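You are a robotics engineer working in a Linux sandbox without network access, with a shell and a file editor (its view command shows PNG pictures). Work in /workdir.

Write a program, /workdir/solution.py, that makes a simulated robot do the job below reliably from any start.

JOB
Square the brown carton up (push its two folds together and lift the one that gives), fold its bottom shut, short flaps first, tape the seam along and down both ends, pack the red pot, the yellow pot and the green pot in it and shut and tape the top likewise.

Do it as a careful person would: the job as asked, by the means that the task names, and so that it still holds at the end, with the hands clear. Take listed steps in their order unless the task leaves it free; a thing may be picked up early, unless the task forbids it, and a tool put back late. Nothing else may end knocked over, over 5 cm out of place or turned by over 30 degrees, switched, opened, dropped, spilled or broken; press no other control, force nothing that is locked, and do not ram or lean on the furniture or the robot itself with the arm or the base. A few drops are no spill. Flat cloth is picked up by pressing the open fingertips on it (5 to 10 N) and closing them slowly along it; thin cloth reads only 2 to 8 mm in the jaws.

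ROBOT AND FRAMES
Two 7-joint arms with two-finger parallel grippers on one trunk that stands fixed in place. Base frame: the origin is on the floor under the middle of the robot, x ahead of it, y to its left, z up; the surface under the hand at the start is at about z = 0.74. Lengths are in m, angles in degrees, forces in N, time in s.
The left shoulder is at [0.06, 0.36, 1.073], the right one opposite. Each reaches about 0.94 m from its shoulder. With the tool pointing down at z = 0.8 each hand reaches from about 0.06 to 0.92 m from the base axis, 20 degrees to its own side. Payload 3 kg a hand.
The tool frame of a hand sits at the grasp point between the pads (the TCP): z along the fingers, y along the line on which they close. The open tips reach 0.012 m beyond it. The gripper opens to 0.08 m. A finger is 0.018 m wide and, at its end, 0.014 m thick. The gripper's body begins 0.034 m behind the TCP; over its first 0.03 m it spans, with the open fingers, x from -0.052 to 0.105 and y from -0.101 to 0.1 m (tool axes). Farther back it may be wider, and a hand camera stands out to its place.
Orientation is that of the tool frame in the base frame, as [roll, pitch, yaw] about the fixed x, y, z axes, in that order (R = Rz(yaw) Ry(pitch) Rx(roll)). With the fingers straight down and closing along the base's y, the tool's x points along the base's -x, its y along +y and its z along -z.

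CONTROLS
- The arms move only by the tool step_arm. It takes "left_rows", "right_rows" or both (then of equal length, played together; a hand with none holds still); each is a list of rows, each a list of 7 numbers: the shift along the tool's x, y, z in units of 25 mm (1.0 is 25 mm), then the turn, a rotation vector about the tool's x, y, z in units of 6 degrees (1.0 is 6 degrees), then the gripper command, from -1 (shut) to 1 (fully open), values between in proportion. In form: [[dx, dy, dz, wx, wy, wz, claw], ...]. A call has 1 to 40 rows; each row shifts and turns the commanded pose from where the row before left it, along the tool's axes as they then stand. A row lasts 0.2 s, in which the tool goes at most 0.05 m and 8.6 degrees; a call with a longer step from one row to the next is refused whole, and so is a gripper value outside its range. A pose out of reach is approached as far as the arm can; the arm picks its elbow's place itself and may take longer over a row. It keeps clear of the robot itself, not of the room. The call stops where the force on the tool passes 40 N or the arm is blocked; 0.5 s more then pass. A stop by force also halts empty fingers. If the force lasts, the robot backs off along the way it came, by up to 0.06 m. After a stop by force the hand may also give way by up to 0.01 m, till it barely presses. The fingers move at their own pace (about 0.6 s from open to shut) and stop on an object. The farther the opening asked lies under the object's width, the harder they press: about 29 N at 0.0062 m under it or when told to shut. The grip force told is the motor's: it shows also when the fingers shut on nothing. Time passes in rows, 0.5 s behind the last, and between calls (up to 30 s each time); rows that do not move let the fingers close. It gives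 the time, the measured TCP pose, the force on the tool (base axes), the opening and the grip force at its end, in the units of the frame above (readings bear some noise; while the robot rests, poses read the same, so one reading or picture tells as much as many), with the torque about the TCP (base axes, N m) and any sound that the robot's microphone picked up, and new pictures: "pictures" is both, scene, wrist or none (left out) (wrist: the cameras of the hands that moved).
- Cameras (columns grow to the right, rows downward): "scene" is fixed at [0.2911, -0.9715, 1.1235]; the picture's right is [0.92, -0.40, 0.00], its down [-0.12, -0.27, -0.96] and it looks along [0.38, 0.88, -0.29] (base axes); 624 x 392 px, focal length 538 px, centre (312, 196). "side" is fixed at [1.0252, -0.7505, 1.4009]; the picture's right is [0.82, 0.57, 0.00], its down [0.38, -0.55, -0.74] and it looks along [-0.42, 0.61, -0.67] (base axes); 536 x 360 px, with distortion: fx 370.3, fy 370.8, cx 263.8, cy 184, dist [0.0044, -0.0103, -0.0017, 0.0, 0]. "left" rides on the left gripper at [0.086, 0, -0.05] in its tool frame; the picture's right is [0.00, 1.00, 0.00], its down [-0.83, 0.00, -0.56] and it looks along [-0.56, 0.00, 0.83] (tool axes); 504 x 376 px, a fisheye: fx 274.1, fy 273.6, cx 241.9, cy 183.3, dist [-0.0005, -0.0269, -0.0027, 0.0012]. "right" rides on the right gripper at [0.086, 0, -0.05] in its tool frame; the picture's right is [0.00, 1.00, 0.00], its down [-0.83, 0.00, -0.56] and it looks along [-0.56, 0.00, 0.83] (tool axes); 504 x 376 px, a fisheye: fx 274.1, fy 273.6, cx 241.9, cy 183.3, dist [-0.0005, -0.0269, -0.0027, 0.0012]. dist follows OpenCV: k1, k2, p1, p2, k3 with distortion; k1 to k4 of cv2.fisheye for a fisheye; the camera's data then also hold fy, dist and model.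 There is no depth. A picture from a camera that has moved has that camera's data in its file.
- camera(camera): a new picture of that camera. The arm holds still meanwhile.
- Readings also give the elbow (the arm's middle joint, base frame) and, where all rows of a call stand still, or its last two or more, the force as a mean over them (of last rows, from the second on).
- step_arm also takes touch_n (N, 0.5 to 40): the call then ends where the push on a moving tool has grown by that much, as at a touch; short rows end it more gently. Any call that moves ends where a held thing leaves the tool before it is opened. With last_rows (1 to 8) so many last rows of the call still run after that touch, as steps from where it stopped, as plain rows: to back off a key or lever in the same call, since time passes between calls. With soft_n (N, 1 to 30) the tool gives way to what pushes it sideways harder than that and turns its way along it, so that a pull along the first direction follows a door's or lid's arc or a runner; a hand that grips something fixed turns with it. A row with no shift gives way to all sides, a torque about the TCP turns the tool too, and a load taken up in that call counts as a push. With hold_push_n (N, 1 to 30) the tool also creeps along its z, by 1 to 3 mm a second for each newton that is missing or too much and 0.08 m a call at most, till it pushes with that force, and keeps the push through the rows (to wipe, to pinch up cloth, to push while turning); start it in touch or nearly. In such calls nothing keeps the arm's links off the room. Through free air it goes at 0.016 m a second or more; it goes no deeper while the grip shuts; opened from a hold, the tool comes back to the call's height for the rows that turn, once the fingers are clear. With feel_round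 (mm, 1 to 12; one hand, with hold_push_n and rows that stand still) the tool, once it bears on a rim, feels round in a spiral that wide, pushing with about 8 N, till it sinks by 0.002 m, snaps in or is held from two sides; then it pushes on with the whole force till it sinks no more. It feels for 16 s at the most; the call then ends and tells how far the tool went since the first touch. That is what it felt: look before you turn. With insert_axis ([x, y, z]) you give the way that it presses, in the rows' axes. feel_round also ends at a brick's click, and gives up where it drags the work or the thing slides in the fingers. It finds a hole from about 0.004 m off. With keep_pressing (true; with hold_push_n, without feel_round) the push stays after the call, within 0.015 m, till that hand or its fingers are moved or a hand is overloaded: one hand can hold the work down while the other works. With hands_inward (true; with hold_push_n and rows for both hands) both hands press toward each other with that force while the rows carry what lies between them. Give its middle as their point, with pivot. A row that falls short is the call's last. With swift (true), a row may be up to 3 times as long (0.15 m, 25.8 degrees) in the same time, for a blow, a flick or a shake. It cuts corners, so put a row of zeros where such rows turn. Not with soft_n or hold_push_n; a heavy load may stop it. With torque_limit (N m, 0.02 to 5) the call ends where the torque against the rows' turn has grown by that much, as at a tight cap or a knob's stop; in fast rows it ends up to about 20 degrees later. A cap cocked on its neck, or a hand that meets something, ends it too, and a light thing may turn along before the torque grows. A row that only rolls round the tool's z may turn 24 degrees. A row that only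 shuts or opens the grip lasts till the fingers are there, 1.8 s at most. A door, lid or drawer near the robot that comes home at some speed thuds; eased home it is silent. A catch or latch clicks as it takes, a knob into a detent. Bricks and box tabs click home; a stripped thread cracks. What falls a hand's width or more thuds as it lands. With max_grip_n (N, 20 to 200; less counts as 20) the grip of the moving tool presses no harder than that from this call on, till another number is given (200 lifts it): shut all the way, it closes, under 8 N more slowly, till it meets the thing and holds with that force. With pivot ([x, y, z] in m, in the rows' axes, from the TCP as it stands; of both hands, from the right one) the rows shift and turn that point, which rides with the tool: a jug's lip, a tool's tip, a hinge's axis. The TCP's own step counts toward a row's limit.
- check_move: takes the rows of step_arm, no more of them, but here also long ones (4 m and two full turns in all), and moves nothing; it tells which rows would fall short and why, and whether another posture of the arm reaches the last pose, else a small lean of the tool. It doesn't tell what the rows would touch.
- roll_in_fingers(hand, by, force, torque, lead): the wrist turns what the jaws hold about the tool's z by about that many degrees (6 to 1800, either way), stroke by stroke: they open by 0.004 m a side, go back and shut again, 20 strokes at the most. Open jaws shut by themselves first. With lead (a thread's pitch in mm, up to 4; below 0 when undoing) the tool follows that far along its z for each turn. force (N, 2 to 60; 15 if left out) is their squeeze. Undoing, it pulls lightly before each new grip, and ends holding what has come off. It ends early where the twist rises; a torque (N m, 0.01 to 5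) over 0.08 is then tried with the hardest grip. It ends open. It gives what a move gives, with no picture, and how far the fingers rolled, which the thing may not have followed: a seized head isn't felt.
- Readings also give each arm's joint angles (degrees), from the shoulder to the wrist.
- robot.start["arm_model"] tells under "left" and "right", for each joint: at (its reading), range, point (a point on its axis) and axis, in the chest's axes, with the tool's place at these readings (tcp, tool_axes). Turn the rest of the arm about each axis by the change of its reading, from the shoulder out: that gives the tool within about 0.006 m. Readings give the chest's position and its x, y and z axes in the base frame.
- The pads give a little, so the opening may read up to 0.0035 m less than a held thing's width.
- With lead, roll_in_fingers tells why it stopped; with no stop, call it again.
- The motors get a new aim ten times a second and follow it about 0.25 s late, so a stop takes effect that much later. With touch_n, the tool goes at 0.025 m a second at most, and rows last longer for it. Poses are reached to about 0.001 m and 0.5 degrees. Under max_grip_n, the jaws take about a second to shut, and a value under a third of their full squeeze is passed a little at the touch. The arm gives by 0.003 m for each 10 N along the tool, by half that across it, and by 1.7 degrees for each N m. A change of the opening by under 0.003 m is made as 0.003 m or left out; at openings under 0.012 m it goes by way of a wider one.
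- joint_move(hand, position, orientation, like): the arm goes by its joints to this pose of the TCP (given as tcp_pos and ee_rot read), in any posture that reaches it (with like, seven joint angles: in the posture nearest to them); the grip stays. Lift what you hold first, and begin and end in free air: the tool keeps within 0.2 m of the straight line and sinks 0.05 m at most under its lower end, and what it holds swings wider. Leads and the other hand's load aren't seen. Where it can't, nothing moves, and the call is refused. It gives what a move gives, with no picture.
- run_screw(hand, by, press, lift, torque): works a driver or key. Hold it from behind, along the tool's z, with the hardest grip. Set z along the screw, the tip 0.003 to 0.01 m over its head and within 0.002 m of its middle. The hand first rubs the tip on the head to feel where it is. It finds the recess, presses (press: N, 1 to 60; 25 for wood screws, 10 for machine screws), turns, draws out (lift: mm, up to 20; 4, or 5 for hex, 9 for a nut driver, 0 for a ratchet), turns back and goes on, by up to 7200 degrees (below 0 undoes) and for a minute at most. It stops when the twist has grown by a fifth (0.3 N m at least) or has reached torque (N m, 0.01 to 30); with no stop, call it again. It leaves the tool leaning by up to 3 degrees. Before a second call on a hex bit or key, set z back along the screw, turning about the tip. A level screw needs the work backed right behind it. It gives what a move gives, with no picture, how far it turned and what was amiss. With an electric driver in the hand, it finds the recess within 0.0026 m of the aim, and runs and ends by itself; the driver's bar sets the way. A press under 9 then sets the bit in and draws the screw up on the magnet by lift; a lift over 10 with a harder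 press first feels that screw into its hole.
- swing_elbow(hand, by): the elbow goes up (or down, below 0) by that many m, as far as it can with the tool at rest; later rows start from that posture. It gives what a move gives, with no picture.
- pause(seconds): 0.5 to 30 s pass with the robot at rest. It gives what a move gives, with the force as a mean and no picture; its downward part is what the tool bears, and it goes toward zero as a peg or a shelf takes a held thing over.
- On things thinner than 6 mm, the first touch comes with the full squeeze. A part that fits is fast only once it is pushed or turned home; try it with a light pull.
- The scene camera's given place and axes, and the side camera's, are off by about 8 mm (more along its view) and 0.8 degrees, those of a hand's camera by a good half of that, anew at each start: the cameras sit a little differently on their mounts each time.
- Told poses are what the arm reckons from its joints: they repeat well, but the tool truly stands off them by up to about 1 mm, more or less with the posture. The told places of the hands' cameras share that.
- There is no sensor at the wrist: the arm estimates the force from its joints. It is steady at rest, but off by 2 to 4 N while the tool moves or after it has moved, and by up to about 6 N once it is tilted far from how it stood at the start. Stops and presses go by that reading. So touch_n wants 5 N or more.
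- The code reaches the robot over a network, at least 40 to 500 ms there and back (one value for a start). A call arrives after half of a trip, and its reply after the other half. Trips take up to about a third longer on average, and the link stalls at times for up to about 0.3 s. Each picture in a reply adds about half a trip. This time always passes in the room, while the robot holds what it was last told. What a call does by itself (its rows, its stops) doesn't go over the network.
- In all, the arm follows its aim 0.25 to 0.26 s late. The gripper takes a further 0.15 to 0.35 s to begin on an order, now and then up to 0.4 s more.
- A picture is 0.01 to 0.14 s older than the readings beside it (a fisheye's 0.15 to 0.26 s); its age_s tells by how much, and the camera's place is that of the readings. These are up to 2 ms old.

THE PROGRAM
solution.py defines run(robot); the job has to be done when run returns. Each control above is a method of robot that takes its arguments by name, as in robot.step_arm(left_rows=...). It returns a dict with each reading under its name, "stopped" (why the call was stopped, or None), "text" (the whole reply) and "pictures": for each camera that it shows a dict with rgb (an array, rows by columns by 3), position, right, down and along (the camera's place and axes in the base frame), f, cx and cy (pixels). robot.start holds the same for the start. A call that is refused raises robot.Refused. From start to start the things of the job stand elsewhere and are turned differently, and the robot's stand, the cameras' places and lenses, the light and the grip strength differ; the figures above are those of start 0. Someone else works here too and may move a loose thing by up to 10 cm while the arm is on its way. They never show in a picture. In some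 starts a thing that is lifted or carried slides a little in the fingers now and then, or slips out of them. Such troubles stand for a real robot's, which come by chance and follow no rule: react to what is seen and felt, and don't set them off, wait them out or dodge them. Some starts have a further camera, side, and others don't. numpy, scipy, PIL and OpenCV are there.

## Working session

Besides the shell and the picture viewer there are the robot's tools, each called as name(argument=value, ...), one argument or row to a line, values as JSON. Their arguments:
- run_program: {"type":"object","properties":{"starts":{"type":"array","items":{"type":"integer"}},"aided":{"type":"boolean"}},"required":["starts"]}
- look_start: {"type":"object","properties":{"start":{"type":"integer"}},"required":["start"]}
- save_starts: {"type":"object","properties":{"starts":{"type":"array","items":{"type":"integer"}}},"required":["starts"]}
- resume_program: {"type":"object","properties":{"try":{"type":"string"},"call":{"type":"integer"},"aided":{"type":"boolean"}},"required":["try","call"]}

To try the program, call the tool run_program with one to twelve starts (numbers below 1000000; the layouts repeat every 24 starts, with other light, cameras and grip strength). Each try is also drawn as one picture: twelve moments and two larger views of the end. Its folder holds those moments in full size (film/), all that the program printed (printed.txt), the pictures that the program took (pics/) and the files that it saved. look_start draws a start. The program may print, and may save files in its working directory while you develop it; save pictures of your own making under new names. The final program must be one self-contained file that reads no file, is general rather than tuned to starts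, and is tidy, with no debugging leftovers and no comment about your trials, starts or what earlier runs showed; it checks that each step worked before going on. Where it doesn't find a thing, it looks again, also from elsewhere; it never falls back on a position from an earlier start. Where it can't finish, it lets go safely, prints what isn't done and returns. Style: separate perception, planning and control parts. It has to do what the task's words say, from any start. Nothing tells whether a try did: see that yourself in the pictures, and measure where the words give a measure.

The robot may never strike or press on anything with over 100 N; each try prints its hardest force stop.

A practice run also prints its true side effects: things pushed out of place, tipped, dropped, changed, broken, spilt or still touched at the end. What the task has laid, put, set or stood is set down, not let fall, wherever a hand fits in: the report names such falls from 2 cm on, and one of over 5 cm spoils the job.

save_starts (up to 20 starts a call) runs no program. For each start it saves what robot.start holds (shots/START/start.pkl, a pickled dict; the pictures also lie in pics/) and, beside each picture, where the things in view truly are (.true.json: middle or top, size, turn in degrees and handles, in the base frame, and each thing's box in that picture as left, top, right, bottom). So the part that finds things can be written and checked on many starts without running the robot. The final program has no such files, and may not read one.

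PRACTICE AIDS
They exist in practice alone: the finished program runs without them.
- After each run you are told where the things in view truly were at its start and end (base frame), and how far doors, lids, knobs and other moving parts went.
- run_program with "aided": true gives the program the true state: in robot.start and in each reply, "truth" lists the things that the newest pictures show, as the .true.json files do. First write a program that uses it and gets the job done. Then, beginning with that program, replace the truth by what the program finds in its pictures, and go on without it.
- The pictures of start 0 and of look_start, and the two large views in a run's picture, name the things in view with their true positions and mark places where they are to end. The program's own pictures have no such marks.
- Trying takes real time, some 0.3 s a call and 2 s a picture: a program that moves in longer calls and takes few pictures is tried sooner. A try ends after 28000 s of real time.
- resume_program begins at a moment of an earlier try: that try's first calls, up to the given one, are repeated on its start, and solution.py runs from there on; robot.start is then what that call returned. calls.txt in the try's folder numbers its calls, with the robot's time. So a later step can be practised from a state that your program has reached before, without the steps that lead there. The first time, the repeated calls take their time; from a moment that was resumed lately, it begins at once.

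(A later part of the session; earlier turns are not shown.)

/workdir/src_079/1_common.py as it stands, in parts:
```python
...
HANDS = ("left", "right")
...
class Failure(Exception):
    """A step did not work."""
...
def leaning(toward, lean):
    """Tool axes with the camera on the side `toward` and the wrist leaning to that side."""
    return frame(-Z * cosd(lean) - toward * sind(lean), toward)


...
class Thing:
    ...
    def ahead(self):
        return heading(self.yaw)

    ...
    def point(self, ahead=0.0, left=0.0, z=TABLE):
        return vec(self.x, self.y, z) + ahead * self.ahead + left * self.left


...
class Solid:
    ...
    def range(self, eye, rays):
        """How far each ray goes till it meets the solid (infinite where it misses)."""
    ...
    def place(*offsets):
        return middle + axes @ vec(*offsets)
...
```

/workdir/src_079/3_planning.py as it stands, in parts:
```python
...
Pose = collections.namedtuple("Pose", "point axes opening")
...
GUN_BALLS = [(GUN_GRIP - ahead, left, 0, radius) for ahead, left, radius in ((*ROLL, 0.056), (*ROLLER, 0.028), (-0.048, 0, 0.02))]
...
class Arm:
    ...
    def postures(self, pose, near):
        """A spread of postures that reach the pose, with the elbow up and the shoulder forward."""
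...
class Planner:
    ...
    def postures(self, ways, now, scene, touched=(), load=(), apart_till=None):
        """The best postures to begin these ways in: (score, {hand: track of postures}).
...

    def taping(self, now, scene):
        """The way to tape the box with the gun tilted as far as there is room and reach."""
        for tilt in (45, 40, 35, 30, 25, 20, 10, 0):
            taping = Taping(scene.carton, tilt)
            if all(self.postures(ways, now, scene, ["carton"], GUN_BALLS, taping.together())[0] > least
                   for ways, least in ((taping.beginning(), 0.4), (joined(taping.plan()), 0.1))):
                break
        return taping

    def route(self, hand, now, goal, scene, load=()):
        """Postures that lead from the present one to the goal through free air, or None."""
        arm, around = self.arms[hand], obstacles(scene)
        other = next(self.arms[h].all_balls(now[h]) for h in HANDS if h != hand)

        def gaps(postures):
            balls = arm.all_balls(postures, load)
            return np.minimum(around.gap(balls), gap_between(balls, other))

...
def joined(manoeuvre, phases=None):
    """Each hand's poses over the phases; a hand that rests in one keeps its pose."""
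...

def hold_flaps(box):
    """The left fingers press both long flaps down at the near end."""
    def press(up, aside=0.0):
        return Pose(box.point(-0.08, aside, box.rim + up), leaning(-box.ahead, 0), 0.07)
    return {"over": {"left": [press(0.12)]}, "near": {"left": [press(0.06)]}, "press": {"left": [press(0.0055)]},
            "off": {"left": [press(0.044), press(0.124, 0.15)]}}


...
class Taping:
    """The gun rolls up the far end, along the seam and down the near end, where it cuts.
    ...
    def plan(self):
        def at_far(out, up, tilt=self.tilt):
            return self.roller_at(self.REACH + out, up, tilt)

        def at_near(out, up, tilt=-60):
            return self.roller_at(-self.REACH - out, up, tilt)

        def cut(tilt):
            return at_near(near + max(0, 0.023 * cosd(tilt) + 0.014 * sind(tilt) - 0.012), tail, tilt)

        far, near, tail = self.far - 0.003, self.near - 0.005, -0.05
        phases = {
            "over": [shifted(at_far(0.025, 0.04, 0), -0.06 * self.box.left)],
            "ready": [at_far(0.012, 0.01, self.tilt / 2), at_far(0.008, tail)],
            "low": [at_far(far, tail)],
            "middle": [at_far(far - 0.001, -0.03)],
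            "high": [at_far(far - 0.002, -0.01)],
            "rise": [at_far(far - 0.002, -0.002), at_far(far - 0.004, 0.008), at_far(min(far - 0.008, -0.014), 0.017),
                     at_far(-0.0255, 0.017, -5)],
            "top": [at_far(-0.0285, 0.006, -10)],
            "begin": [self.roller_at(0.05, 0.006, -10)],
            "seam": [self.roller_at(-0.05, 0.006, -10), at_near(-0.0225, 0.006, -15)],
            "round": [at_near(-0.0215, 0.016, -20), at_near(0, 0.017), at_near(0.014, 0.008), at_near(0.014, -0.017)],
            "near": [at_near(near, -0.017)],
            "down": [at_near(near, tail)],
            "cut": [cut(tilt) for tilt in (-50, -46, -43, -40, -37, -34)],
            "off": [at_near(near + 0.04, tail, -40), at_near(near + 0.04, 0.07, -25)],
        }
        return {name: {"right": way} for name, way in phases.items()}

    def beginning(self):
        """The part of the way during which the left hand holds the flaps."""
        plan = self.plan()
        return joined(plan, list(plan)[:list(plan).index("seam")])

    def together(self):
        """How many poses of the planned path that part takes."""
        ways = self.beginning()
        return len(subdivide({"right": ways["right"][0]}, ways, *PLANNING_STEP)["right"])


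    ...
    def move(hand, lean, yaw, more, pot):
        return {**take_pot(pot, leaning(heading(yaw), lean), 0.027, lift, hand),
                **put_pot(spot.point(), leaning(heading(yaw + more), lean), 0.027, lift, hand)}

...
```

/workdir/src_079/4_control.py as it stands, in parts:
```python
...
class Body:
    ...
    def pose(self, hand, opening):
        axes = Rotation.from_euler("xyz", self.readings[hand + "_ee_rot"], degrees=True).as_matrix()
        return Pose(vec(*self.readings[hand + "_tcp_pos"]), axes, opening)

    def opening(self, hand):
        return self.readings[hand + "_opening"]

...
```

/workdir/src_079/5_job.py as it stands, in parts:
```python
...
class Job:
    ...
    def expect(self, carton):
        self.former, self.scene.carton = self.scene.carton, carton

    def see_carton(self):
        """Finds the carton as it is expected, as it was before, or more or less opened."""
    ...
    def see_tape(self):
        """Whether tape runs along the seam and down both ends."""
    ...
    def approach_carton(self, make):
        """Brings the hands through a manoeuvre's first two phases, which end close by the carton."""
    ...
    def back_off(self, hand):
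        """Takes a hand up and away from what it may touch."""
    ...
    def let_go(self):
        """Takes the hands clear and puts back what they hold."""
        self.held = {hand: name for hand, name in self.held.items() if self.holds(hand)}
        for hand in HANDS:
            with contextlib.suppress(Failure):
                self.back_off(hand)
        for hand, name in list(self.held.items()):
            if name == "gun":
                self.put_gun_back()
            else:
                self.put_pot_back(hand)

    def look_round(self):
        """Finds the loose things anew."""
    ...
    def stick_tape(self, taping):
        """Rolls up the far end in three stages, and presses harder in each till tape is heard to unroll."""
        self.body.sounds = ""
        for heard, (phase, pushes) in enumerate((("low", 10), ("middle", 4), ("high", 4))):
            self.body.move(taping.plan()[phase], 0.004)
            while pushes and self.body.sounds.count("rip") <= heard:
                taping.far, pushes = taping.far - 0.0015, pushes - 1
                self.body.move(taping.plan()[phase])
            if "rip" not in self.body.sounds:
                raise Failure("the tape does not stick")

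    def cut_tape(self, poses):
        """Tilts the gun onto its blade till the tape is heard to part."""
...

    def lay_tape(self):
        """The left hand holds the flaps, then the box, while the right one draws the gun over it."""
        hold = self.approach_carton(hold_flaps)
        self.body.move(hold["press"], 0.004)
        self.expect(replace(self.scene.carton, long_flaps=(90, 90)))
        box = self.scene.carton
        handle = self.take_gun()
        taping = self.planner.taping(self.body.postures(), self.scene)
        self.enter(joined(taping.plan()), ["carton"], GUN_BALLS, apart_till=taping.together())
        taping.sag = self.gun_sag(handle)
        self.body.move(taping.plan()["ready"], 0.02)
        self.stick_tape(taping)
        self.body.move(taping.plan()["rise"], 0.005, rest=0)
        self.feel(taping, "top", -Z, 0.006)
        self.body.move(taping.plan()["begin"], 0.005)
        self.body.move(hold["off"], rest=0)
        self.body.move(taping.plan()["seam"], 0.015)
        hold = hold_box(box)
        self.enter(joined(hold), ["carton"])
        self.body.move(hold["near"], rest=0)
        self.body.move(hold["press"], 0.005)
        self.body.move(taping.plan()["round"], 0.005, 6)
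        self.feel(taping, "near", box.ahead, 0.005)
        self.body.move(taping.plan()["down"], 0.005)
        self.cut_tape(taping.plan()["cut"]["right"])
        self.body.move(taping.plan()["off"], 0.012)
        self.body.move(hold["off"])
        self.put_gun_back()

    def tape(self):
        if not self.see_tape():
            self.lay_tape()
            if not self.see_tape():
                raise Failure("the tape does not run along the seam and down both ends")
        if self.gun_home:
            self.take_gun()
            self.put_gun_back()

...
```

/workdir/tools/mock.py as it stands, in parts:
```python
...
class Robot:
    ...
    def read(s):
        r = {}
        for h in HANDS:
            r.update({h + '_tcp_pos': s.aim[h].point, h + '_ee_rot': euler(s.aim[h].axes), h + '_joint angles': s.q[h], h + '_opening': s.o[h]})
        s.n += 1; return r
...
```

View /workdir/v/s.png

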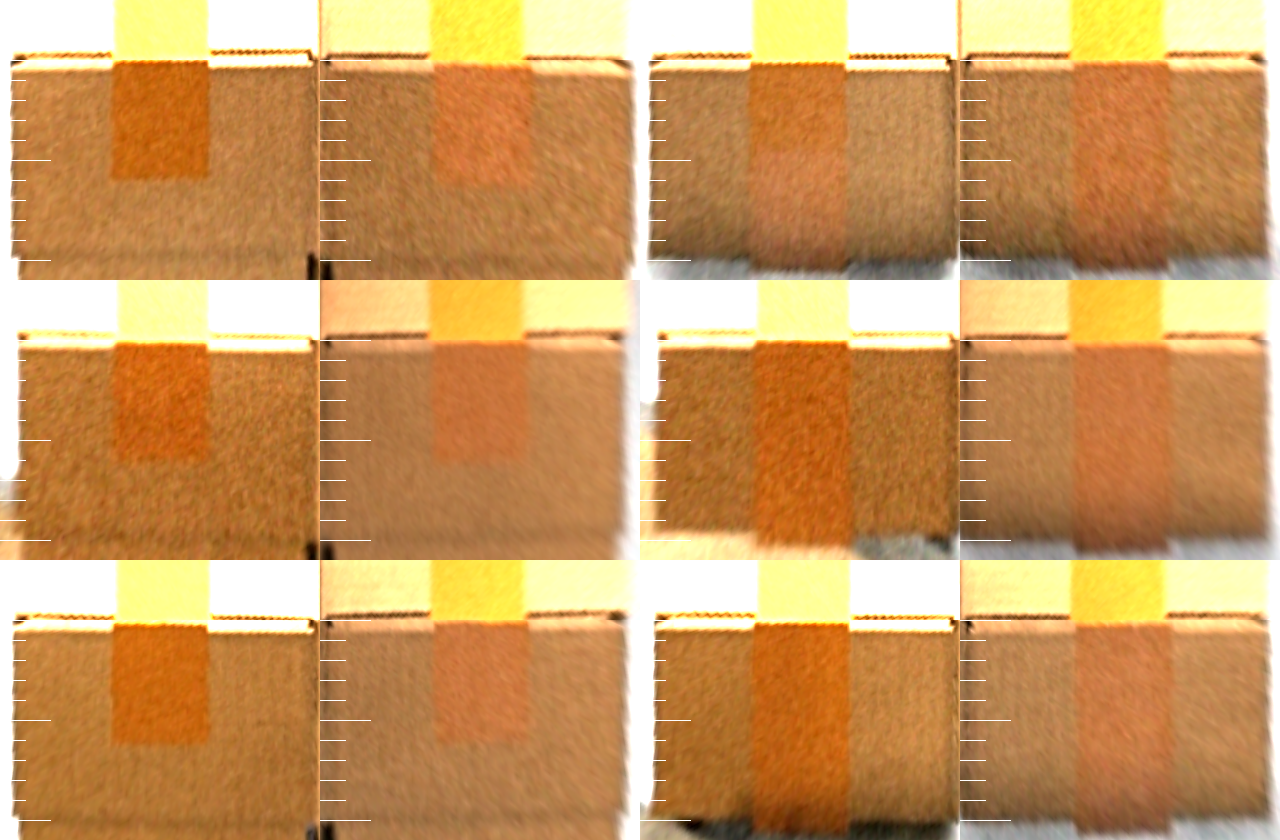

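```bash
cd /workdir && python3 - <<'EOF'
import re
p='src/3_planning.py'; s=open(p).read()
old=s[s.index("    def taping(self, now, scene):"):s.index("    def route(self, hand, now, goal")]
new='''    def taping(self, now, scene):
        """The way to tape the box with the gun tilted as far as there is room and reach."""
        def scores(taping):
            return [self.postures(ways, now, scene, ["carton"], GUN_BALLS, taping.together())[0]
                    for ways in (taping.beginning(), joined(taping.plan()))]

        upright = Taping(scene.carton, 0)
        wanted = np.minimum(np.array(scores(upright)) - 0.03, (0.4, 0.1))
        tilted = (Taping(scene.carton, tilt) for tilt in (45, 40, 35, 30, 25, 20, 10))
        return next((taping for taping in tilted if all(scores(taping) > wanted)), upright)

'''
s=s.replace(old,new)
s=s.replace('''        far, near, tail = self.far - 0.003, self.near - 0.005, -0.05
''','''        far, near, tail = self.far - 0.003, self.near - 0.005, -0.05
        slide = -0.8 * self.far * math.tan(math.radians(self.tilt + 11))     # pushed harder, the roller slides down
''')
s=s.replace('''at_far(0.008, tail)],
            "low": [at_far(far, tail)],
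            "middle": [at_far(far - 0.001, -0.03)],
            "high": [at_far(far - 0.002, -0.01)],
            "rise": [at_far(far - 0.002, -0.002), at_far''','''at_far(0.008, -0.045)],
            "low": [at_far(far, slide - 0.045)],
            "middle": [at_far(far - 0.001, slide - 0.027)],
            "high": [at_far(far - 0.002, min(slide - 0.009, -0.002))],
            "rise": [at_far(far - 0.002, -0.002), at_far''')
s=s.replace('''def hold_flaps(box):
    """The left fingers press both long flaps down at the near end."""
    def press(up, aside=0.0):
        return Pose(box.point(-0.08, aside, box.rim + up), leaning(-box.ahead, 0), 0.07)
    return {"over": {"left": [press(0.12)]}, "near": {"left": [press(0.06)]}, "press": {"left": [press(0.0055)]},
            "off": {"left": [press(0.044), press(0.124, 0.15)]}}
''','''def hold_flaps(box, slide=0.0):
    """The left fingers press both long flaps down at the near end, and may slide the box ahead."""
    def press(up, ahead=0.0, aside=0.0):
        return Pose(box.point(ahead - 0.08, aside, box.rim + up), leaning(-box.ahead, 0), 0.07)

    phases = {"over": [press(0.12)], "near": [press(0.06)], "press": [press(0.0055)], "slide": [press(0.0055, slide)],
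              "off": [press(0.044, slide), press(0.124, slide, 0.15)]}
    return {name: {"left": way} for name, way in phases.items()}
''')
open(p,'w').write(s)
p='src/5_job.py'; s=open(p).read()
s=s.replace('''(("low", 10), ("middle", 4), ("high", 4))''','''(("low", 6), ("middle", 3), ("high", 3))''')
s=s.replace('''            if "rip" not in self.body.sounds:
                raise Failure("the tape does not stick")
''','''            if "rip" not in self.body.sounds:
                self.body.move(taping.plan()["ready"] | {"right": taping.plan()["ready"]["right"][-1:]}, 0.004)
                raise Failure("the tape does not stick")
''')
s=s.replace('''self.body.move(taping.plan()["ready"] | {"right": taping.plan()["ready"]["right"][-1:]}, 0.004)''','''self.body.move(taping.plan()["ready"], 0.004)''')
s=s.replace('''        self.body.move(taping.plan()["ready"], 0.02)
''','''        self.body.move(joined(taping.plan(), ["beside", "ready"]), 0.02)
''')
s=s.replace('''        for hand in HANDS:
            with contextlib.suppress(Failure):
                self.back_off(hand)''','''        for hand in ("right", "left"):
            with contextlib.suppress(Failure):
                self.back_off(hand)''')
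s=s.replace('''    def lay_tape(self):
''','''    def make_way_for_gun(self):
        """Slides the box away from the robot if the gun could not round its near end."""
        for _ in range(3):
            shortfall = self.place.x - self.scene.carton.x
            if shortfall < 0.015:
                return
            hold = self.approach_carton(lambda box: hold_flaps(box, shortfall / box.ahead[0]))
            self.body.move(joined(hold, ["press", "slide"]), 0.004)
            self.body.move(hold["off"])
            box = self.scene.carton
            self.expect(replace(box, x=self.place.x, y=box.y + shortfall * box.ahead[1] / box.ahead[0]))
            self.see_carton()

    def lay_tape(self):
''')
s=s.replace('''        if not self.see_tape():
            self.lay_tape()
''','''        if not self.see_tape():
            self.make_way_for_gun()
            self.lay_tape()
''')
open(p,'w').write(s)
p='src/3_planning.py'; s=open(p).read()
s=s.replace('''            "ready": [at_far(0.012, 0.01, self.tilt / 2), at_far(0.008, -0.045)],
''','''            "beside": [at_far(0.012, 0.01, self.tilt / 2)],
            "ready": [at_far(0.008, -0.045)],
''')
open(p,'w').write(s)
EOF
grep -n "class Taping" -A62 src/3_planning.py | sed -n 25,50p; sed -n 140,309p src/1_common.py
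```

```text
680-
681-        def at_near(out, up, tilt=-60):
682-            return self.roller_at(-self.REACH - out, up, tilt)
683-
684-        def cut(tilt):
685-            return at_near(near + max(0, 0.023 * cosd(tilt) + 0.014 * sind(tilt) - 0.012), tail, tilt)
686-
687-        far, near, tail = self.far - 0.003, self.near - 0.005, -0.05
688-        slide = -0.8 * self.far * math.tan(math.radians(self.tilt + 11))     # pushed harder, the roller slides down
689-        phases = {
690-            "over": [shifted(at_far(0.025, 0.04, 0), -0.06 * self.box.left)],
691-            "beside": [at_far(0.012, 0.01, self.tilt / 2)],
692-            "ready": [at_far(0.008, -0.045)],
693-            "low": [at_far(far, slide - 0.045)],
694-            "middle": [at_far(far - 0.001, slide - 0.027)],
695-            "high": [at_far(far - 0.002, min(slide - 0.009, -0.002))],
696-            "rise": [at_far(far - 0.002, -0.002), at_far(far - 0.004, 0.008), at_far(min(far - 0.008, -0.014), 0.017),
697-                     at_far(-0.0255, 0.017, -5)],
698-            "top": [at_far(-0.0285, 0.006, -10)],
699-            "begin": [self.roller_at(0.05, 0.006, -10)],
700-            "seam": [self.roller_at(-0.05, 0.006, -10), at_near(-0.0225, 0.006, -15)],
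701-            "round": [at_near(-0.0215, 0.016, -20), at_near(0, 0.017), at_near(0.014, 0.008), at_near(0.014, -0.017)],
702-            "near": [at_near(near, -0.017)],
703-            "down": [at_near(near, tail)],
704-            "cut": [cut(tilt) for tilt in (-50, -46, -43, -40, -37, -34)],
705-            "off": [at_near(near + 0.04, tail, -40), at_near(near + 0.04, 0.07, -25)],
        slant = WIDTH / 2 * (self.ahead * cosd(self.skew) + Z * sind(self.skew))
        return carton_solids(self.point(z=TABLE + CARD) + slant, self.ahead, Z, self.left,
                             self.skew, [0] * 4, [0] * 4)

    def freedom(self):
        """The values that a fit may change, and by how much."""
        return vec(self.x, self.y, self.yaw, self.skew), vec(0.02, 0.02, 8, min(self.skew / 3, 10))

    def changed(self, values):
        return Tube(*values)


@dataclass
class Box(Thing):
    """The carton standing, with its seam ahead. Flap angles count inward from upright."""
    skew: float = 90.0
    closed_below: bool = False
    long_flaps: tuple = (0.0, 0.0)             # right, left
    short_flaps: tuple = (0.0, 0.0)            # far, near

    @property
    def rim(self):
        return TABLE + HEIGHT + (0.001 if self.closed_below else FLAP - 0.001)

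    def solids(self):
        upper = [self.long_flaps[0], self.short_flaps[0], self.long_flaps[1], self.short_flaps[1]]
        solids = carton_solids(self.point(z=self.rim - HEIGHT / 2), self.ahead, self.left, Z,
                               self.skew, upper, [0] * 4)
        if not self.closed_below:
            return solids
        floor = Solid.block(self.point(-LENGTH / 2, -WIDTH / 2), LENGTH * self.ahead, WIDTH * self.left, CARD * Z)
        return [solid for i, solid in enumerate(solids) if i % 3 < 2] + [floor]

    def freedom(self):
        """The values that a fit may change, and by how much."""
        values = vec(self.x, self.y, self.yaw, self.skew, *self.long_flaps, *self.short_flaps)
        return values, vec(0.02, 0.02, 8, 0.2 if self.closed_below else 8, 10, 10, 10, 10)

    def changed(self, values):
        return Box(*values[:4], self.closed_below, tuple(values[4:6]), tuple(values[6:]))


@dataclass
class Room:
    """The table's near edge, the walls at its sides and the leaflet that stands on it."""
    edge: float
    left: float
    right: float
    leaflet: Thing = None

    def region(self, margin):
        """The ranges of x and y in which things are looked for."""
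        return (self.edge + margin, self.edge + 0.55), (self.right + margin, self.left - margin)

    def holds(self, points):
        """Whether the points lie over the table."""
        (near, far), (right, left) = self.region(0.01)
        x, y = points[..., 0], points[..., 1]
        return (x > near) & (x < far) & (y > right) & (y < left)


@dataclass
class Scene:
    """What is known of the room and of the loose things in it."""
    room: Room
    carton: Thing = None
    gun: Thing = None
    pots: dict = field(default_factory=dict)

    def solids(self):
        pots = [solid for pot in self.pots.values() for solid in pot_solids(pot)]
        return self.carton.solids() + lying_gun_solids(self.gun) + pots


class Solid:
    """A convex prism: a ring of corners, swept along a vector."""

    def __init__(self, ring, sweep):
        self.corners = np.vstack([ring, ring + sweep])

    @classmethod
    def block(cls, corner, a, b, c):
        return cls(corner + np.array([0 * a, a, a + b, b]), c)

    @classmethod
    def cylinder(cls, foot, radius, height, axes=np.eye(3), sides=24):
        angles = np.arange(sides) * 2 * np.pi / sides
        ring = np.outer(np.cos(angles), axes[:, 0]) + np.outer(np.sin(angles), axes[:, 1])
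        return cls(foot + radius * (1 + 3.3 / sides ** 2) * ring, height * axes[:, 2])

    def faces(self):
        """Outward normals and offsets: the sides, then the two ends."""
        k = len(self.corners) // 2
        ring = self.corners[:k]
        sides = np.roll(ring, -1, axis=0) - ring
        end = np.cross(sides[0], sides[1])
        normals = np.vstack([np.cross(sides, self.corners[k] - ring[0]), end, end])
        points = np.vstack([ring, ring[0], self.corners[k]])
        outward = np.sign(np.sum(normals * (points - self.corners.mean(axis=0)), axis=1))
        normals *= (outward / np.linalg.norm(normals, axis=1))[:, None]
        return normals, np.sum(normals * points, axis=1)

    def outline(self, eye):
        """The edges, as pairs of corner numbers, that bound the solid as seen from there."""
        normals, offsets = self.faces()
        seen = normals @ eye > offsets
        k = len(self.corners) // 2
        i = np.arange(k)
        j = (i + 1) % k
        return np.vstack([np.c_[i, j][seen[i] != seen[k]],
                          np.c_[i + k, j + k][seen[i] != seen[k + 1]],
                          np.c_[j, j + k][seen[i] != seen[j]]])

    def range(self, eye, rays):
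        """How far each ray goes till it meets the solid (infinite where it misses)."""
        normals, offsets = self.faces()
        rate = rays @ normals.T
        steps = (offsets - normals @ eye) / np.where(rate == 0, 1e-12, rate)
        enter = np.where(rate < 0, steps, 0).max(axis=-1)
        leave = np.where(rate >= 0, steps, np.inf).min(axis=-1)
        return np.where(enter < leave, enter, np.inf)


def carton_solids(middle, along, across, up, skew, upper, lower):
    """Walls and flaps; `upper` and `lower` hold four flap angles each, going round."""
    slant = WIDTH * (along * cosd(skew) + across * sind(skew))
    first = middle - (LENGTH * along + slant) / 2
    corners = [first, first + LENGTH * along, first + LENGTH * along + slant, first + slant]
    hand = np.dot(np.cross(along, across), up)
    solids = []
    for i, start in enumerate(corners):
        side = corners[(i + 1) % 4] - start
        way = unit(side)
        out = hand * np.cross(way, up)
        solids.append(Solid.block(start - HEIGHT / 2 * up - 0.001 * way, side + 0.002 * way,
                                  HEIGHT * up, CARD * out))
        hinge = HEIGHT / 2 - SHORT_DROP * (i % 2)
        for end, angle in ((up, upper[i]), (-up, lower[i])):
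            solids.append(Solid.block(
                start + 0.0027 * way + hinge * end, side - 0.0054 * way,
                FLAP * (end * cosd(angle) - out * sind(angle)),
                CARD * (out * cosd(angle) + end * sind(angle))))
    return solids


def pot_solids(pot, foot=TABLE):
    return [Solid.cylinder(pot.point(z=foot), POT_RADIUS - 0.0012, POT_HEIGHT - 0.01),
            Solid.cylinder(pot.point(z=foot + POT_HEIGHT - 0.01), POT_RADIUS, 0.01)]


def gun_solids(middle, axes):
    """Handle, roll and roller; the axes point ahead, to the roll's side and across."""
    def place(*offsets):
        return middle + axes @ vec(*offsets)
    half = [(0.0065, -0.017), (0.0105, -0.013), (0.0105, 0.013), (0.0065, 0.017)]
    ring = [place(-0.058, sign * a, sign * b) for sign in (1, -1) for a, b in half]
    return [Solid(np.array(ring), 0.118 * axes[:, 0]),
            Solid.cylinder(place(*ROLL, -0.0255), 0.0528, 0.051, axes),
            Solid.cylinder(place(*ROLLER, -0.027), 0.012, 0.054, axes, sides=12)]


def lying_gun_solids(gun):
    return gun_solids(gun.point(z=GUN_MIDDLE), turn(Z, gun.yaw))


def leaflet_solids(leaflet):
    """The tent behind the middle of its front foot; ahead points away from the robot."""
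    ring = np.array([leaflet.point(0, -0.21), leaflet.point(0.193, -0.21),
                     leaflet.point(0.0965, -0.21, TABLE + 0.265)])
    return [Solid(ring, 0.42 * leaflet.left)]
```

```bash
cd /workdir && cat > dev/x7.py <<'EOF'
FORCE = '079_start41/state07'
FROM = '079_start41'
LAST = 8
def experiment(job):
    b = job.body
    b.aim = {h: b.pose(h, round(b.opening(h), 2)) for h in HANDS}
    job.look_round()
    return True
EOF
./build.sh exp dev/x7.py && cat build.sh && sed -n 274,277p runs/079_start41/calls.txt
```

```text
2202 solution.py
#!/bin/bash
# ./build.sh dev [LAST]  -> harness build ; ./build.sh exp FILE -> harness + experiment(job) ; ./build.sh -> final
cd /workdir
if [ "$1" = dev ]; then (cat src/[1-5]_*.py dev/why.py dev/harness.py; echo "LAST = ${2:-99}") > solution.py
elif [ "$1" = exp ]; then (cat src/[1-5]_*.py dev/why.py dev/harness.py $2; echo "LAST = ${3:-99}") > solution.py
else cat src/[1-6]_*.py > solution.py; fi
python3 -m py_compile solution.py && wc -l solution.py
274 408.2 s joint_move
275 409.6 s step_arm
276 409.7 s camera
277 409.8 s camera
```

resume_program(
  try="079_start41",
  call=275,
  aided=true,
)

```text
start 41: the program ran to its end; ended at 669 s after 210 calls; force stops 0; side effects: none; picture: runs/081_start41/film.png
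truly, at the start (base frame, m): brown carton middle [0.671, -0.167, 0.742], turned -92.0 degrees; red pot middle [0.55, 0.119, 0.76], turned -1.0 degrees; brown carton inside top [0.626, -0.165, 0.818], turned -92.0 degrees; yellow pot middle [0.502, -0.014, 0.76], turned 105.0 degrees; green pot middle [0.699, 0.071, 0.76], turned -85.0 degrees; brown carton back bottom flap middle [0.576, -0.313, 0.751], turned to 0.0 degrees (shut 90.0, open 0.0); brown carton right bottom flap middle [0.578, -0.348, 0.744], turned to -0.0 degrees (shut 90.0, open 0.0); brown carton front bottom flap middle [0.582, -0.163, 0.742], turned to 0.0 degrees (shut 90.0, open 0.0); brown carton back wall middle [0.665, -0.316, 0.751], turned to 178.0 degrees (shut 90.0, open 0.0); brown carton right wall middle [0.663, -0.352, 0.744], turned to 2.0 degrees (shut 90.0, open 0.0); brown carton left bottom flap middle [0.588, -0.128, 0.748], turned to 0.0 degrees (shut 90.0, open 0.0); brown carton left wall middle [0.672, -0.132, 0.748], turned to 2.0 degrees (shut 90.0, open 0.0); brown carton back top flap middle [0.754, -0.32, 0.751], turned to 0.0 degrees (shut 90.0, open 0.0); brown carton right top flap middle [0.748, -0.355, 0.744], turned to -0.0 degrees (shut 90.0, open 0.0); brown carton front top flap middle [0.76, -0.17, 0.742], turned to 0.0 degrees (shut 90.0, open 0.0); brown carton left top flap middle [0.757, -0.135, 0.748], turned to 0.0 degrees (shut 90.0, open 0.0)
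truly, at the end (base frame, m): brown carton middle [0.604, 0.021, 0.866], turned 155.0 degrees; red pot middle [0.566, 0.2, 0.76], turned -1.0 degrees; brown carton inside top [0.571, -0.049, 0.911], turned 155.0 degrees; yellow pot middle [0.476, 0.246, 0.76], turned 105.0 degrees; green pot middle [0.731, 0.14, 0.76], turned -85.0 degrees; brown carton right bottom flap middle [0.501, -0.017, 0.914], turned to 89.3 degrees (shut 90.0, open 0.0); brown carton back bottom flap middle [0.546, -0.088, 0.94], turned to 53.3 degrees (shut 90.0, open 0.0); brown carton front bottom flap middle [0.591, -0.007, 0.94], turned to 53.3 degrees (shut 90.0, open 0.0); red tape gun middle [0.677, -0.559, 0.769], turned -5.0 degrees; brown carton right wall middle [0.467, 0.001, 0.866], turned to 87.4 degrees (shut 90.0, open 0.0); brown carton left bottom flap middle [0.636, -0.077, 0.914], turned to 89.2 degrees (shut 90.0, open 0.0); brown carton back wall middle [0.533, -0.115, 0.866], turned to 92.6 degrees (shut 90.0, open 0.0); brown carton right top flap middle [0.467, 0.001, 0.782], turned to -0.0 degrees (shut 90.0, open 0.0); brown carton left wall middle [0.67, -0.095, 0.866], turned to 87.4 degrees (shut 90.0, open 0.0); brown carton back top flap middle [0.533, -0.115, 0.778], turned to 0.8 degrees (shut 90.0, open 0.0); brown carton front top flap middle [0.604, 0.02, 0.778], turned to 1.5 degrees (shut 90.0, open 0.0)
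truly, parts that move: brown carton back bottom flap turns from 90 (shut) to 0 (open) degrees: 0 at the start, -4 to 90.3 on the way, 53.3 at the end; brown carton right bottom flap turns from 90 (shut) to 0 (open) degrees: -0 at the start, -0 to 161 on the way, 89.3 at the end; brown carton front bottom flap turns from 90 (shut) to 0 (open) degrees: 0 at the start, -4.4 to 90.3 on the way, 53.3 at the end; brown carton back wall turns from 90 (shut) to 0 (open) degrees: 178 at the start, 45 to 178 on the way, 92.6 at the end; brown carton right wall turns from 90 (shut) to 0 (open) degrees: 2 at the start, 2 to 135 on the way, 87.4 at the end; brown carton left bottom flap turns from 90 (shut) to 0 (open) degrees: 0 at the start, 0 to 164.1 on the way, 89.2 at the end; brown carton left wall turns from 90 (shut) to 0 (open) degrees: 2 at the start, 2 to 135 on the way, 87.4 at the end; brown carton back top flap turns from 90 (shut) to 0 (open) degrees: 0 at the start, -0.3 to 1.8 on the way, 0.8 at the end
The arms cannot reach it.
The arms cannot reach it.
The arms cannot reach it.
The arms cannot reach it.
The arms cannot reach it.
FAILED 7 tape the bottom
```

```bash
cd /workdir && grep -v "low score" runs/081_start41/log.txt | cut -c1-170 | sed 's/taping.plan()//'
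```

```text
 #187 cam l #188 cam r ov0.99    find_carton B(0.5395 -0.0449 -23.2 88.5 0.0 53/52 92/92) | front [0.573, 0.024, 0.866] yaw 157.0 tilt 90 M [ 0.5405 -0.0455  0.917 ] bb=5
 #189 cam l #190 cam r ov0.87    find_pot red T(0.5656 0.2002 0.0) | [0.566, 0.2, 0.76]
 #191 cam l #192 cam r ov0.67    find_pot yellow T(0.4752 0.2438 0.0) | [0.476, 0.246, 0.76]
 #193 cam l #194 cam r ov0.79    find_pot green T(0.7301 0.1400 0.0) | [0.731, 0.14, 0.76]
== 7 tape the bottom call 194
 #195 cam l #196 cam r ov0.99    find_carton B(0.5394 -0.0448 -23.2 88.6 0.0 53/52 92/92) | front [0.573, 0.024, 0.866] yaw 157.0 tilt 90 M [ 0.5405 -0.0455  0.917 ] bb=5
 #197 cam l #198 cam r #201 cam l #202 cam r ov0.98 #203 416s creep(list(plan.values())[1]) l lag[0.7 0.4 0.1] F[-1 -2 -0] o69.6   
 #204 cam l #205 cam r ov0.99 #206 422s joined(hold, ["press", "slide"]), 0.004 l lag[0.3 0.8 -8.1] F[-4 2 15] o68.2   
 #207 424s hold["off"]) l lag[-0.6 0.2 0.3] F[-1 1 -1] o69.6   
 #210 cam l #211 cam r ov0.97    find_carton B(0.5721 -0.0494 -25.6 88.4 0.0 55/54 92/92) | front [0.608, 0.019, 0.866] yaw 154.0 tilt 90 M [ 0.5725 -0.0495  0.917 ] bb=5
 #214 cam l #215 cam r ov0.98 #216 433s creep(list(plan.values())[1]) l lag[0.0 -0.1 0.3] F[-1 -0 0] o69.6   
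 #217 cam l #218 cam r ov0.99 #219 437s hold["press"], 0.004) l lag[-0.5 0.6 -8.2] F[-3 1 16] o68.0   
 #222 cam r ov0.97    find_gun T(0.5796 -0.5684 -4.1) | [[0.578, -0.568, 0.769]] -4.0
 #223 447s creep(plan["grip"]) r lag[0.7 -0.7 -0.2] F[1 -0 1] o60.0   
 #224 cam r ov0.99 #225 450s grip(hand, 0) r lag[1.2 -0.6 -0.2] F[1 0 1] o22.0   G21
 INHAND red ta [-31.  18.   0.] tilt 0 #226 cam r    handle_width 145.0
 #227 452s ["lift"], 0.025) r lag[0.7 -0.6 0.1] F[-0 0 -5] o22.0 roller[0.9 0.1 0.9]  
 INHAND red ta [-31.  18.   1.] tilt 1 #228 cam r    handle_width 147.0
    tilt 45
!! TROUBLE the arms cannot reach it
 #229 455s grip(hand, pose.opening) l lag[-0.8 1.5 -15.0] F[-1 -0 8] o79.6 roller[ 0.5 -0.1  1.1]  G0
 #230 458s {hand: [back, shifted(back, np.clip(1.0 l lag[0.2 -0.0 0.3] F[-1 -0 -0] o80.0 roller[0.4 0.  1.2]  
 #233 463s ["lower"], 0.015) r lag[-0.1 0.4 0.9] F[1 1 -5] o22.0 roller[-0.1  0.5  1.1]  
 #234 465s settle(plan["set"]) r lag[-0.5 0.1 -0.6] F[-1 1 -1] o22.0 roller[-0.5  0.2 -2.4]  
 #235 467s grip(hand, plan["off"][hand][0].opening) r lag[0.4 -0.2 0.4] F[1 1 0] o60.0 roller[ 0.4 -0.1  0.7]  G0
 #236 469s ["off"], 0.02) r lag[-0.1 -0.4 0.4] F[1 1 -1] o60.0   
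 #240 cam l #241 cam r ov0.97    find_carton B(0.5706 -0.0489 -25.7 88.6 0.0 90/89 92/92) | front [0.606, 0.018, 0.866] yaw 155.0 tilt 90 M [ 0.571 -0.05   0.917] bb=53 f
 #242 cam l #243 cam r ov0.87    find_pot red T(0.5655 0.2003 0.0) | [0.566, 0.2, 0.76]
 #244 cam l #245 cam r ov0.75    find_pot yellow T(0.4754 0.2462 0.0) | [0.476, 0.246, 0.76]
 #246 cam l #247 cam r ov0.77    find_pot green T(0.7300 0.1405 0.0) | [0.731, 0.14, 0.76]
 #248 cam l #249 cam r ov0.97    find_carton B(0.5704 -0.0489 -25.7 88.7 0.0 90/89 92/92) | front [0.606, 0.018, 0.866] yaw 155.0 tilt 90 M [ 0.571 -0.05   0.917] bb=53 f
 #250 cam l #251 cam r    taped 0.00
 #254 cam l #255 cam r ov0.97 #256 483s creep(list(plan.values())[1]) l lag[-0.3 0.0 -0.3] F[0 -0 -0] o70.0   
 #257 cam l #258 cam r ov0.98 #259 487s hold["press"], 0.004) l lag[-0.6 0.1 -8.4] F[-2 0 16] o68.4   
 #262 cam r ov0.97    find_gun T(0.5813 -0.5685 -4.2) | [[0.58, -0.568, 0.769]] -4.0
 #263 497s creep(plan["grip"]) r lag[0.4 0.1 0.3] F[1 1 -0] o60.0   
 #264 cam r ov0.99 #265 499s grip(hand, 0) r lag[0.5 -0.7 0.6] F[0 2 -0] o22.0   G21
 INHAND red ta [-30.  18.  -0.] tilt 0 #266 cam r    handle_width 150.0
 #267 502s ["lift"], 0.025) r lag[0.6 -0.3 -0.4] F[0 0 -6] o22.0 roller[ 0.6 -0.1  0.7]  
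 INHAND red ta [-30.  17.   0.] tilt 1 #268 cam r    handle_width 150.5
    tilt 45
!! TROUBLE the arms cannot reach it
 #269 505s grip(hand, pose.opening) l lag[-1.0 1.5 -14.8] F[-1 -1 6] o79.0 roller[ 0.3 -0.2  0.7]  G0
 #270 508s {hand: [back, shifted(back, np.clip(1.0 l lag[0.1 -0.2 -0.3] F[-2 0 -1] o79.6 roller[ 0.2 -0.2  0.8]  
 #273 513s ["lower"], 0.015) r lag[-0.3 0.0 0.8] F[1 2 -5] o22.0 roller[-0.4 -0.1  1.1]  
 #274 515s settle(plan["set"]) r lag[-0.2 -0.2 0.1] F[0 0 -0] o22.0 roller[-0.2 -0.  -1.5]  
 #275 517s grip(hand, plan["off"][hand][0].opening) r lag[-0.1 0.1 1.1] F[1 0 0] o60.0 roller[-0.2 -0.   1. ]  G0
 #276 519s ["off"], 0.02) r lag[-0.1 -0.4 0.8] F[0 2 -2] o60.0   
 #280 cam l #281 cam r ov0.97    find_carton B(0.5693 -0.0485 -25.6 88.4 0.0 90/89 92/92) | front [0.606, 0.019, 0.866] yaw 155.0 tilt 90 M [ 0.57  -0.049  0.917] bb=53 f
 #282 cam l #283 cam r ov0.86    find_pot red T(0.5654 0.2003 0.0) | [0.566, 0.2, 0.76]
 #284 cam l #285 cam r ov0.77    find_pot yellow T(0.4753 0.2465 0.0) | [0.476, 0.246, 0.76]
 #286 cam l #287 cam r ov0.80    find_pot green T(0.7302 0.1405 0.0) | [0.731, 0.14, 0.76]
 #288 cam l #289 cam r ov0.97    find_carton B(0.5693 -0.0486 -25.5 88.3 0.0 90/88 92/92) | front [0.606, 0.019, 0.866] yaw 155.0 tilt 90 M [ 0.57  -0.049  0.917] bb=53 f
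 #290 cam l #291 cam r    taped 0.00
 #294 cam l #295 cam r ov0.97 #296 533s creep(list(plan.values())[1]) l lag[0.0 0.1 -0.0] F[-0 0 -0] o69.6   
 #297 cam l #298 cam r ov0.99 #299 537s hold["press"], 0.004) l lag[-0.7 1.0 -8.1] F[-2 2 17] o68.0   
 #302 cam r ov0.96    find_gun T(0.5829 -0.5689 -4.3) | [[0.582, -0.568, 0.769]] -4.0
 #303 547s creep(plan["grip"]) r lag[-0.1 -1.2 0.4] F[1 0 0] o60.0   
 #304 cam r ov0.99 #305 549s grip(hand, 0) r lag[-0.0 -0.7 -0.3] F[0 -0 1] o22.0   G21
 INHAND red ta [-29.  18.   0.] tilt 0 #306 cam r    handle_width 145.0
 #307 552s ["lift"], 0.025) r lag[0.4 -0.7 0.0] F[1 2 -5] o22.0 roller[ 0.3 -1.2  0.9]  
 INHAND red ta [-29.  18.   2.] tilt 2 #308 cam r    handle_width 153.0
    tilt 45
!! TROUBLE the arms cannot reach it
 #309 555s grip(hand, pose.opening) l lag[-1.1 2.1 -14.7] F[-0 1 7] o79.6 roller[ 0.1 -0.5  0.3]  G0
 #310 558s {hand: [back, shifted(back, np.clip(1.0 l lag[-0.3 -0.0 0.6] F[1 -0 -2] o80.0 roller[-0.  -0.5  0.3]  
 #313 563s ["lower"], 0.015) r lag[0.3 0.2 0.3] F[1 0 -4] o22.0 roller[ 0.2 -0.3  0.2]  
 #314 565s settle(plan["set"]) r lag[-0.0 -0.2 -0.3] F[2 0 0] o22.0 roller[-0.1 -0.4 -2.4]  
 #315 568s grip(hand, plan["off"][hand][0].opening) r lag[0.1 -0.3 -0.3] F[1 0 0] o60.0 roller[ 0.  -0.5 -2.6]  G0
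 #316 570s ["off"], 0.02) r lag[0.4 -0.1 0.5] F[1 1 -2] o60.0   
 #320 cam l #321 cam r ov0.97    find_carton B(0.5693 -0.0480 -25.5 87.9 0.0 90/89 92/92) | front [0.606, 0.02, 0.866] yaw 155.0 tilt 90 M [ 0.57  -0.048  0.917] bb=53 fb
 #322 cam l #323 cam r ov0.85    find_pot red T(0.5657 0.2003 0.0) | [0.566, 0.2, 0.76]
 #324 cam l #325 cam r ov0.75    find_pot yellow T(0.4755 0.2460 0.0) | [0.476, 0.246, 0.76]
 #326 cam l #327 cam r ov0.78    find_pot green T(0.7307 0.1406 0.0) | [0.731, 0.14, 0.76]
 #328 cam l #329 cam r ov0.97    find_carton B(0.5692 -0.0480 -25.5 88.0 0.0 90/87 92/92) | front [0.606, 0.02, 0.866] yaw 155.0 tilt 90 M [ 0.57  -0.048  0.917] bb=53 fb
 #330 cam l #331 cam r    taped 0.00
 #334 cam l #335 cam r ov0.97 #336 584s creep(list(plan.values())[1]) l lag[0.1 -0.9 -0.0] F[0 0 -1] o70.0   
 #337 cam l #338 cam r ov0.99 #339 588s hold["press"], 0.004) l lag[-1.1 0.7 -8.0] F[-3 3 17] o68.6   
 #342 cam r ov0.97    find_gun T(0.5826 -0.5686 -4.3) | [[0.582, -0.568, 0.769]] -4.0
 #343 597s creep(plan["grip"]) r lag[0.4 -0.2 -0.2] F[1 0 -0] o60.0   
 #344 cam r ov0.99 #345 599s grip(hand, 0) r lag[0.3 -0.2 0.5] F[-2 -0 2] o22.0   G21
 INHAND red ta [-30.  17.  -1.] tilt 0 #346 cam r    handle_width 147.0
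 #347 602s ["lift"], 0.025) r lag[-0.1 0.1 0.2] F[1 2 -6] o22.0 roller[-0.1  0.1  1.3]  
 INHAND red ta [-29.  18.  -0.] tilt 1 #348 cam r    handle_width 148.0
    tilt 45
!! TROUBLE the arms cannot reach it
 #349 605s grip(hand, pose.opening) l lag[-1.8 2.0 -15.0] F[-1 1 7] o79.2 roller[-0.1  0.1  0.9]  G0
 #350 608s {hand: [back, shifted(back, np.clip(1.0 l lag[-0.3 0.2 0.2] F[1 0 1] o79.6 roller[-0.3  0.2  0.8]  
 #353 613s ["lower"], 0.015) r lag[0.3 -0.2 0.3] F[-0 2 -5] o22.0 roller[ 0.2 -0.5  0.2]  
 #354 615s settle(plan["set"]) r lag[-0.2 0.0 0.0] F[1 0 -1] o22.0 roller[-0.2 -0.  -1.3]  
 #355 617s grip(hand, plan["off"][hand][0].opening) r lag[-0.3 0.0 1.1] F[1 1 1] o60.0 roller[-0.3 -0.   0.9]  G0
 #356 619s ["off"], 0.02) r lag[0.3 -0.4 0.6] F[1 2 -1] o60.0   
 #360 cam l #361 cam r ov0.97    find_carton B(0.5684 -0.0473 -25.5 88.0 0.0 90/89 92/92) | front [0.605, 0.02, 0.866] yaw 155.0 tilt 90 M [ 0.569 -0.048  0.917] bb=53 fb
 #362 cam l #363 cam r ov0.87    find_pot red T(0.5657 0.2005 0.0) | [0.566, 0.2, 0.76]
 #364 cam l #365 cam r ov0.76    find_pot yellow T(0.4753 0.2461 0.0) | [0.476, 0.246, 0.76]
 #366 cam l #367 cam r ov0.81    find_pot green T(0.7306 0.1408 0.0) | [0.731, 0.14, 0.76]
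 #368 cam l #369 cam r ov0.97    find_carton B(0.5685 -0.0475 -25.5 87.8 0.0 90/89 92/92) | front [0.605, 0.02, 0.866] yaw 155.0 tilt 90 M [ 0.569 -0.048  0.917] bb=53 fb
 #370 cam l #371 cam r    taped 0.00
 #374 cam l #375 cam r ov0.97 #376 633s creep(list(plan.values())[1]) l lag[-0.2 -0.0 0.6] F[-0 -0 1] o69.6   
 #377 cam l #378 cam r ov0.99 #379 637s hold["press"], 0.004) l lag[-0.8 1.4 -8.3] F[-3 1 16] o68.4   
 #382 cam r ov0.96    find_gun T(0.5831 -0.5687 -4.4) | [[0.582, -0.568, 0.769]] -4.0
 #383 647s creep(plan["grip"]) r lag[-0.1 -0.7 0.0] F[2 0 1] o60.0   
 #384 cam r ov0.99 #385 649s grip(hand, 0) r lag[-0.1 0.0 -0.4] F[1 1 1] o22.0   G21
 INHAND red ta [-30.  18.   1.] tilt 0 #386 cam r    handle_width 147.0
 #387 652s ["lift"], 0.025) r lag[0.2 -0.1 0.0] F[1 1 -4] o22.0 roller[-0.  -0.7  0.9]  
 INHAND red ta [-30.  18.   1.] tilt 1 #388 cam r    handle_width 147.5
    tilt 45
!! TROUBLE the arms cannot reach it
 #389 655s grip(hand, pose.opening) l lag[-1.4 2.6 -15.1] F[-2 -1 8] o79.6 roller[-0.2 -0.7  1.1]  G0
 #390 658s {hand: [back, shifted(back, np.clip(1.0 l lag[-0.1 -0.3 0.5] F[0 1 -0] o80.0 roller[-0.3 -0.7  1.2]  
 #393 663s ["lower"], 0.015) r lag[0.1 0.1 0.4] F[2 0 -5] o22.0 roller[0.2 0.6 0.4]  
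 #394 665s settle(plan["set"]) r lag[-0.1 0.4 -0.2] F[1 1 -1] o22.0 roller[ 0.   0.9 -2.3]  
 #395 667s grip(hand, plan["off"][hand][0].opening) r lag[-0.1 0.4 0.7] F[0 1 -0] o60.0 roller[0.  0.9 0.7]  G0
 #396 669s ["off"], 0.02) r lag[-0.2 -0.6 0.9] F[0 2 -0] o60.0   
FAILED 7 tape the bottom
```

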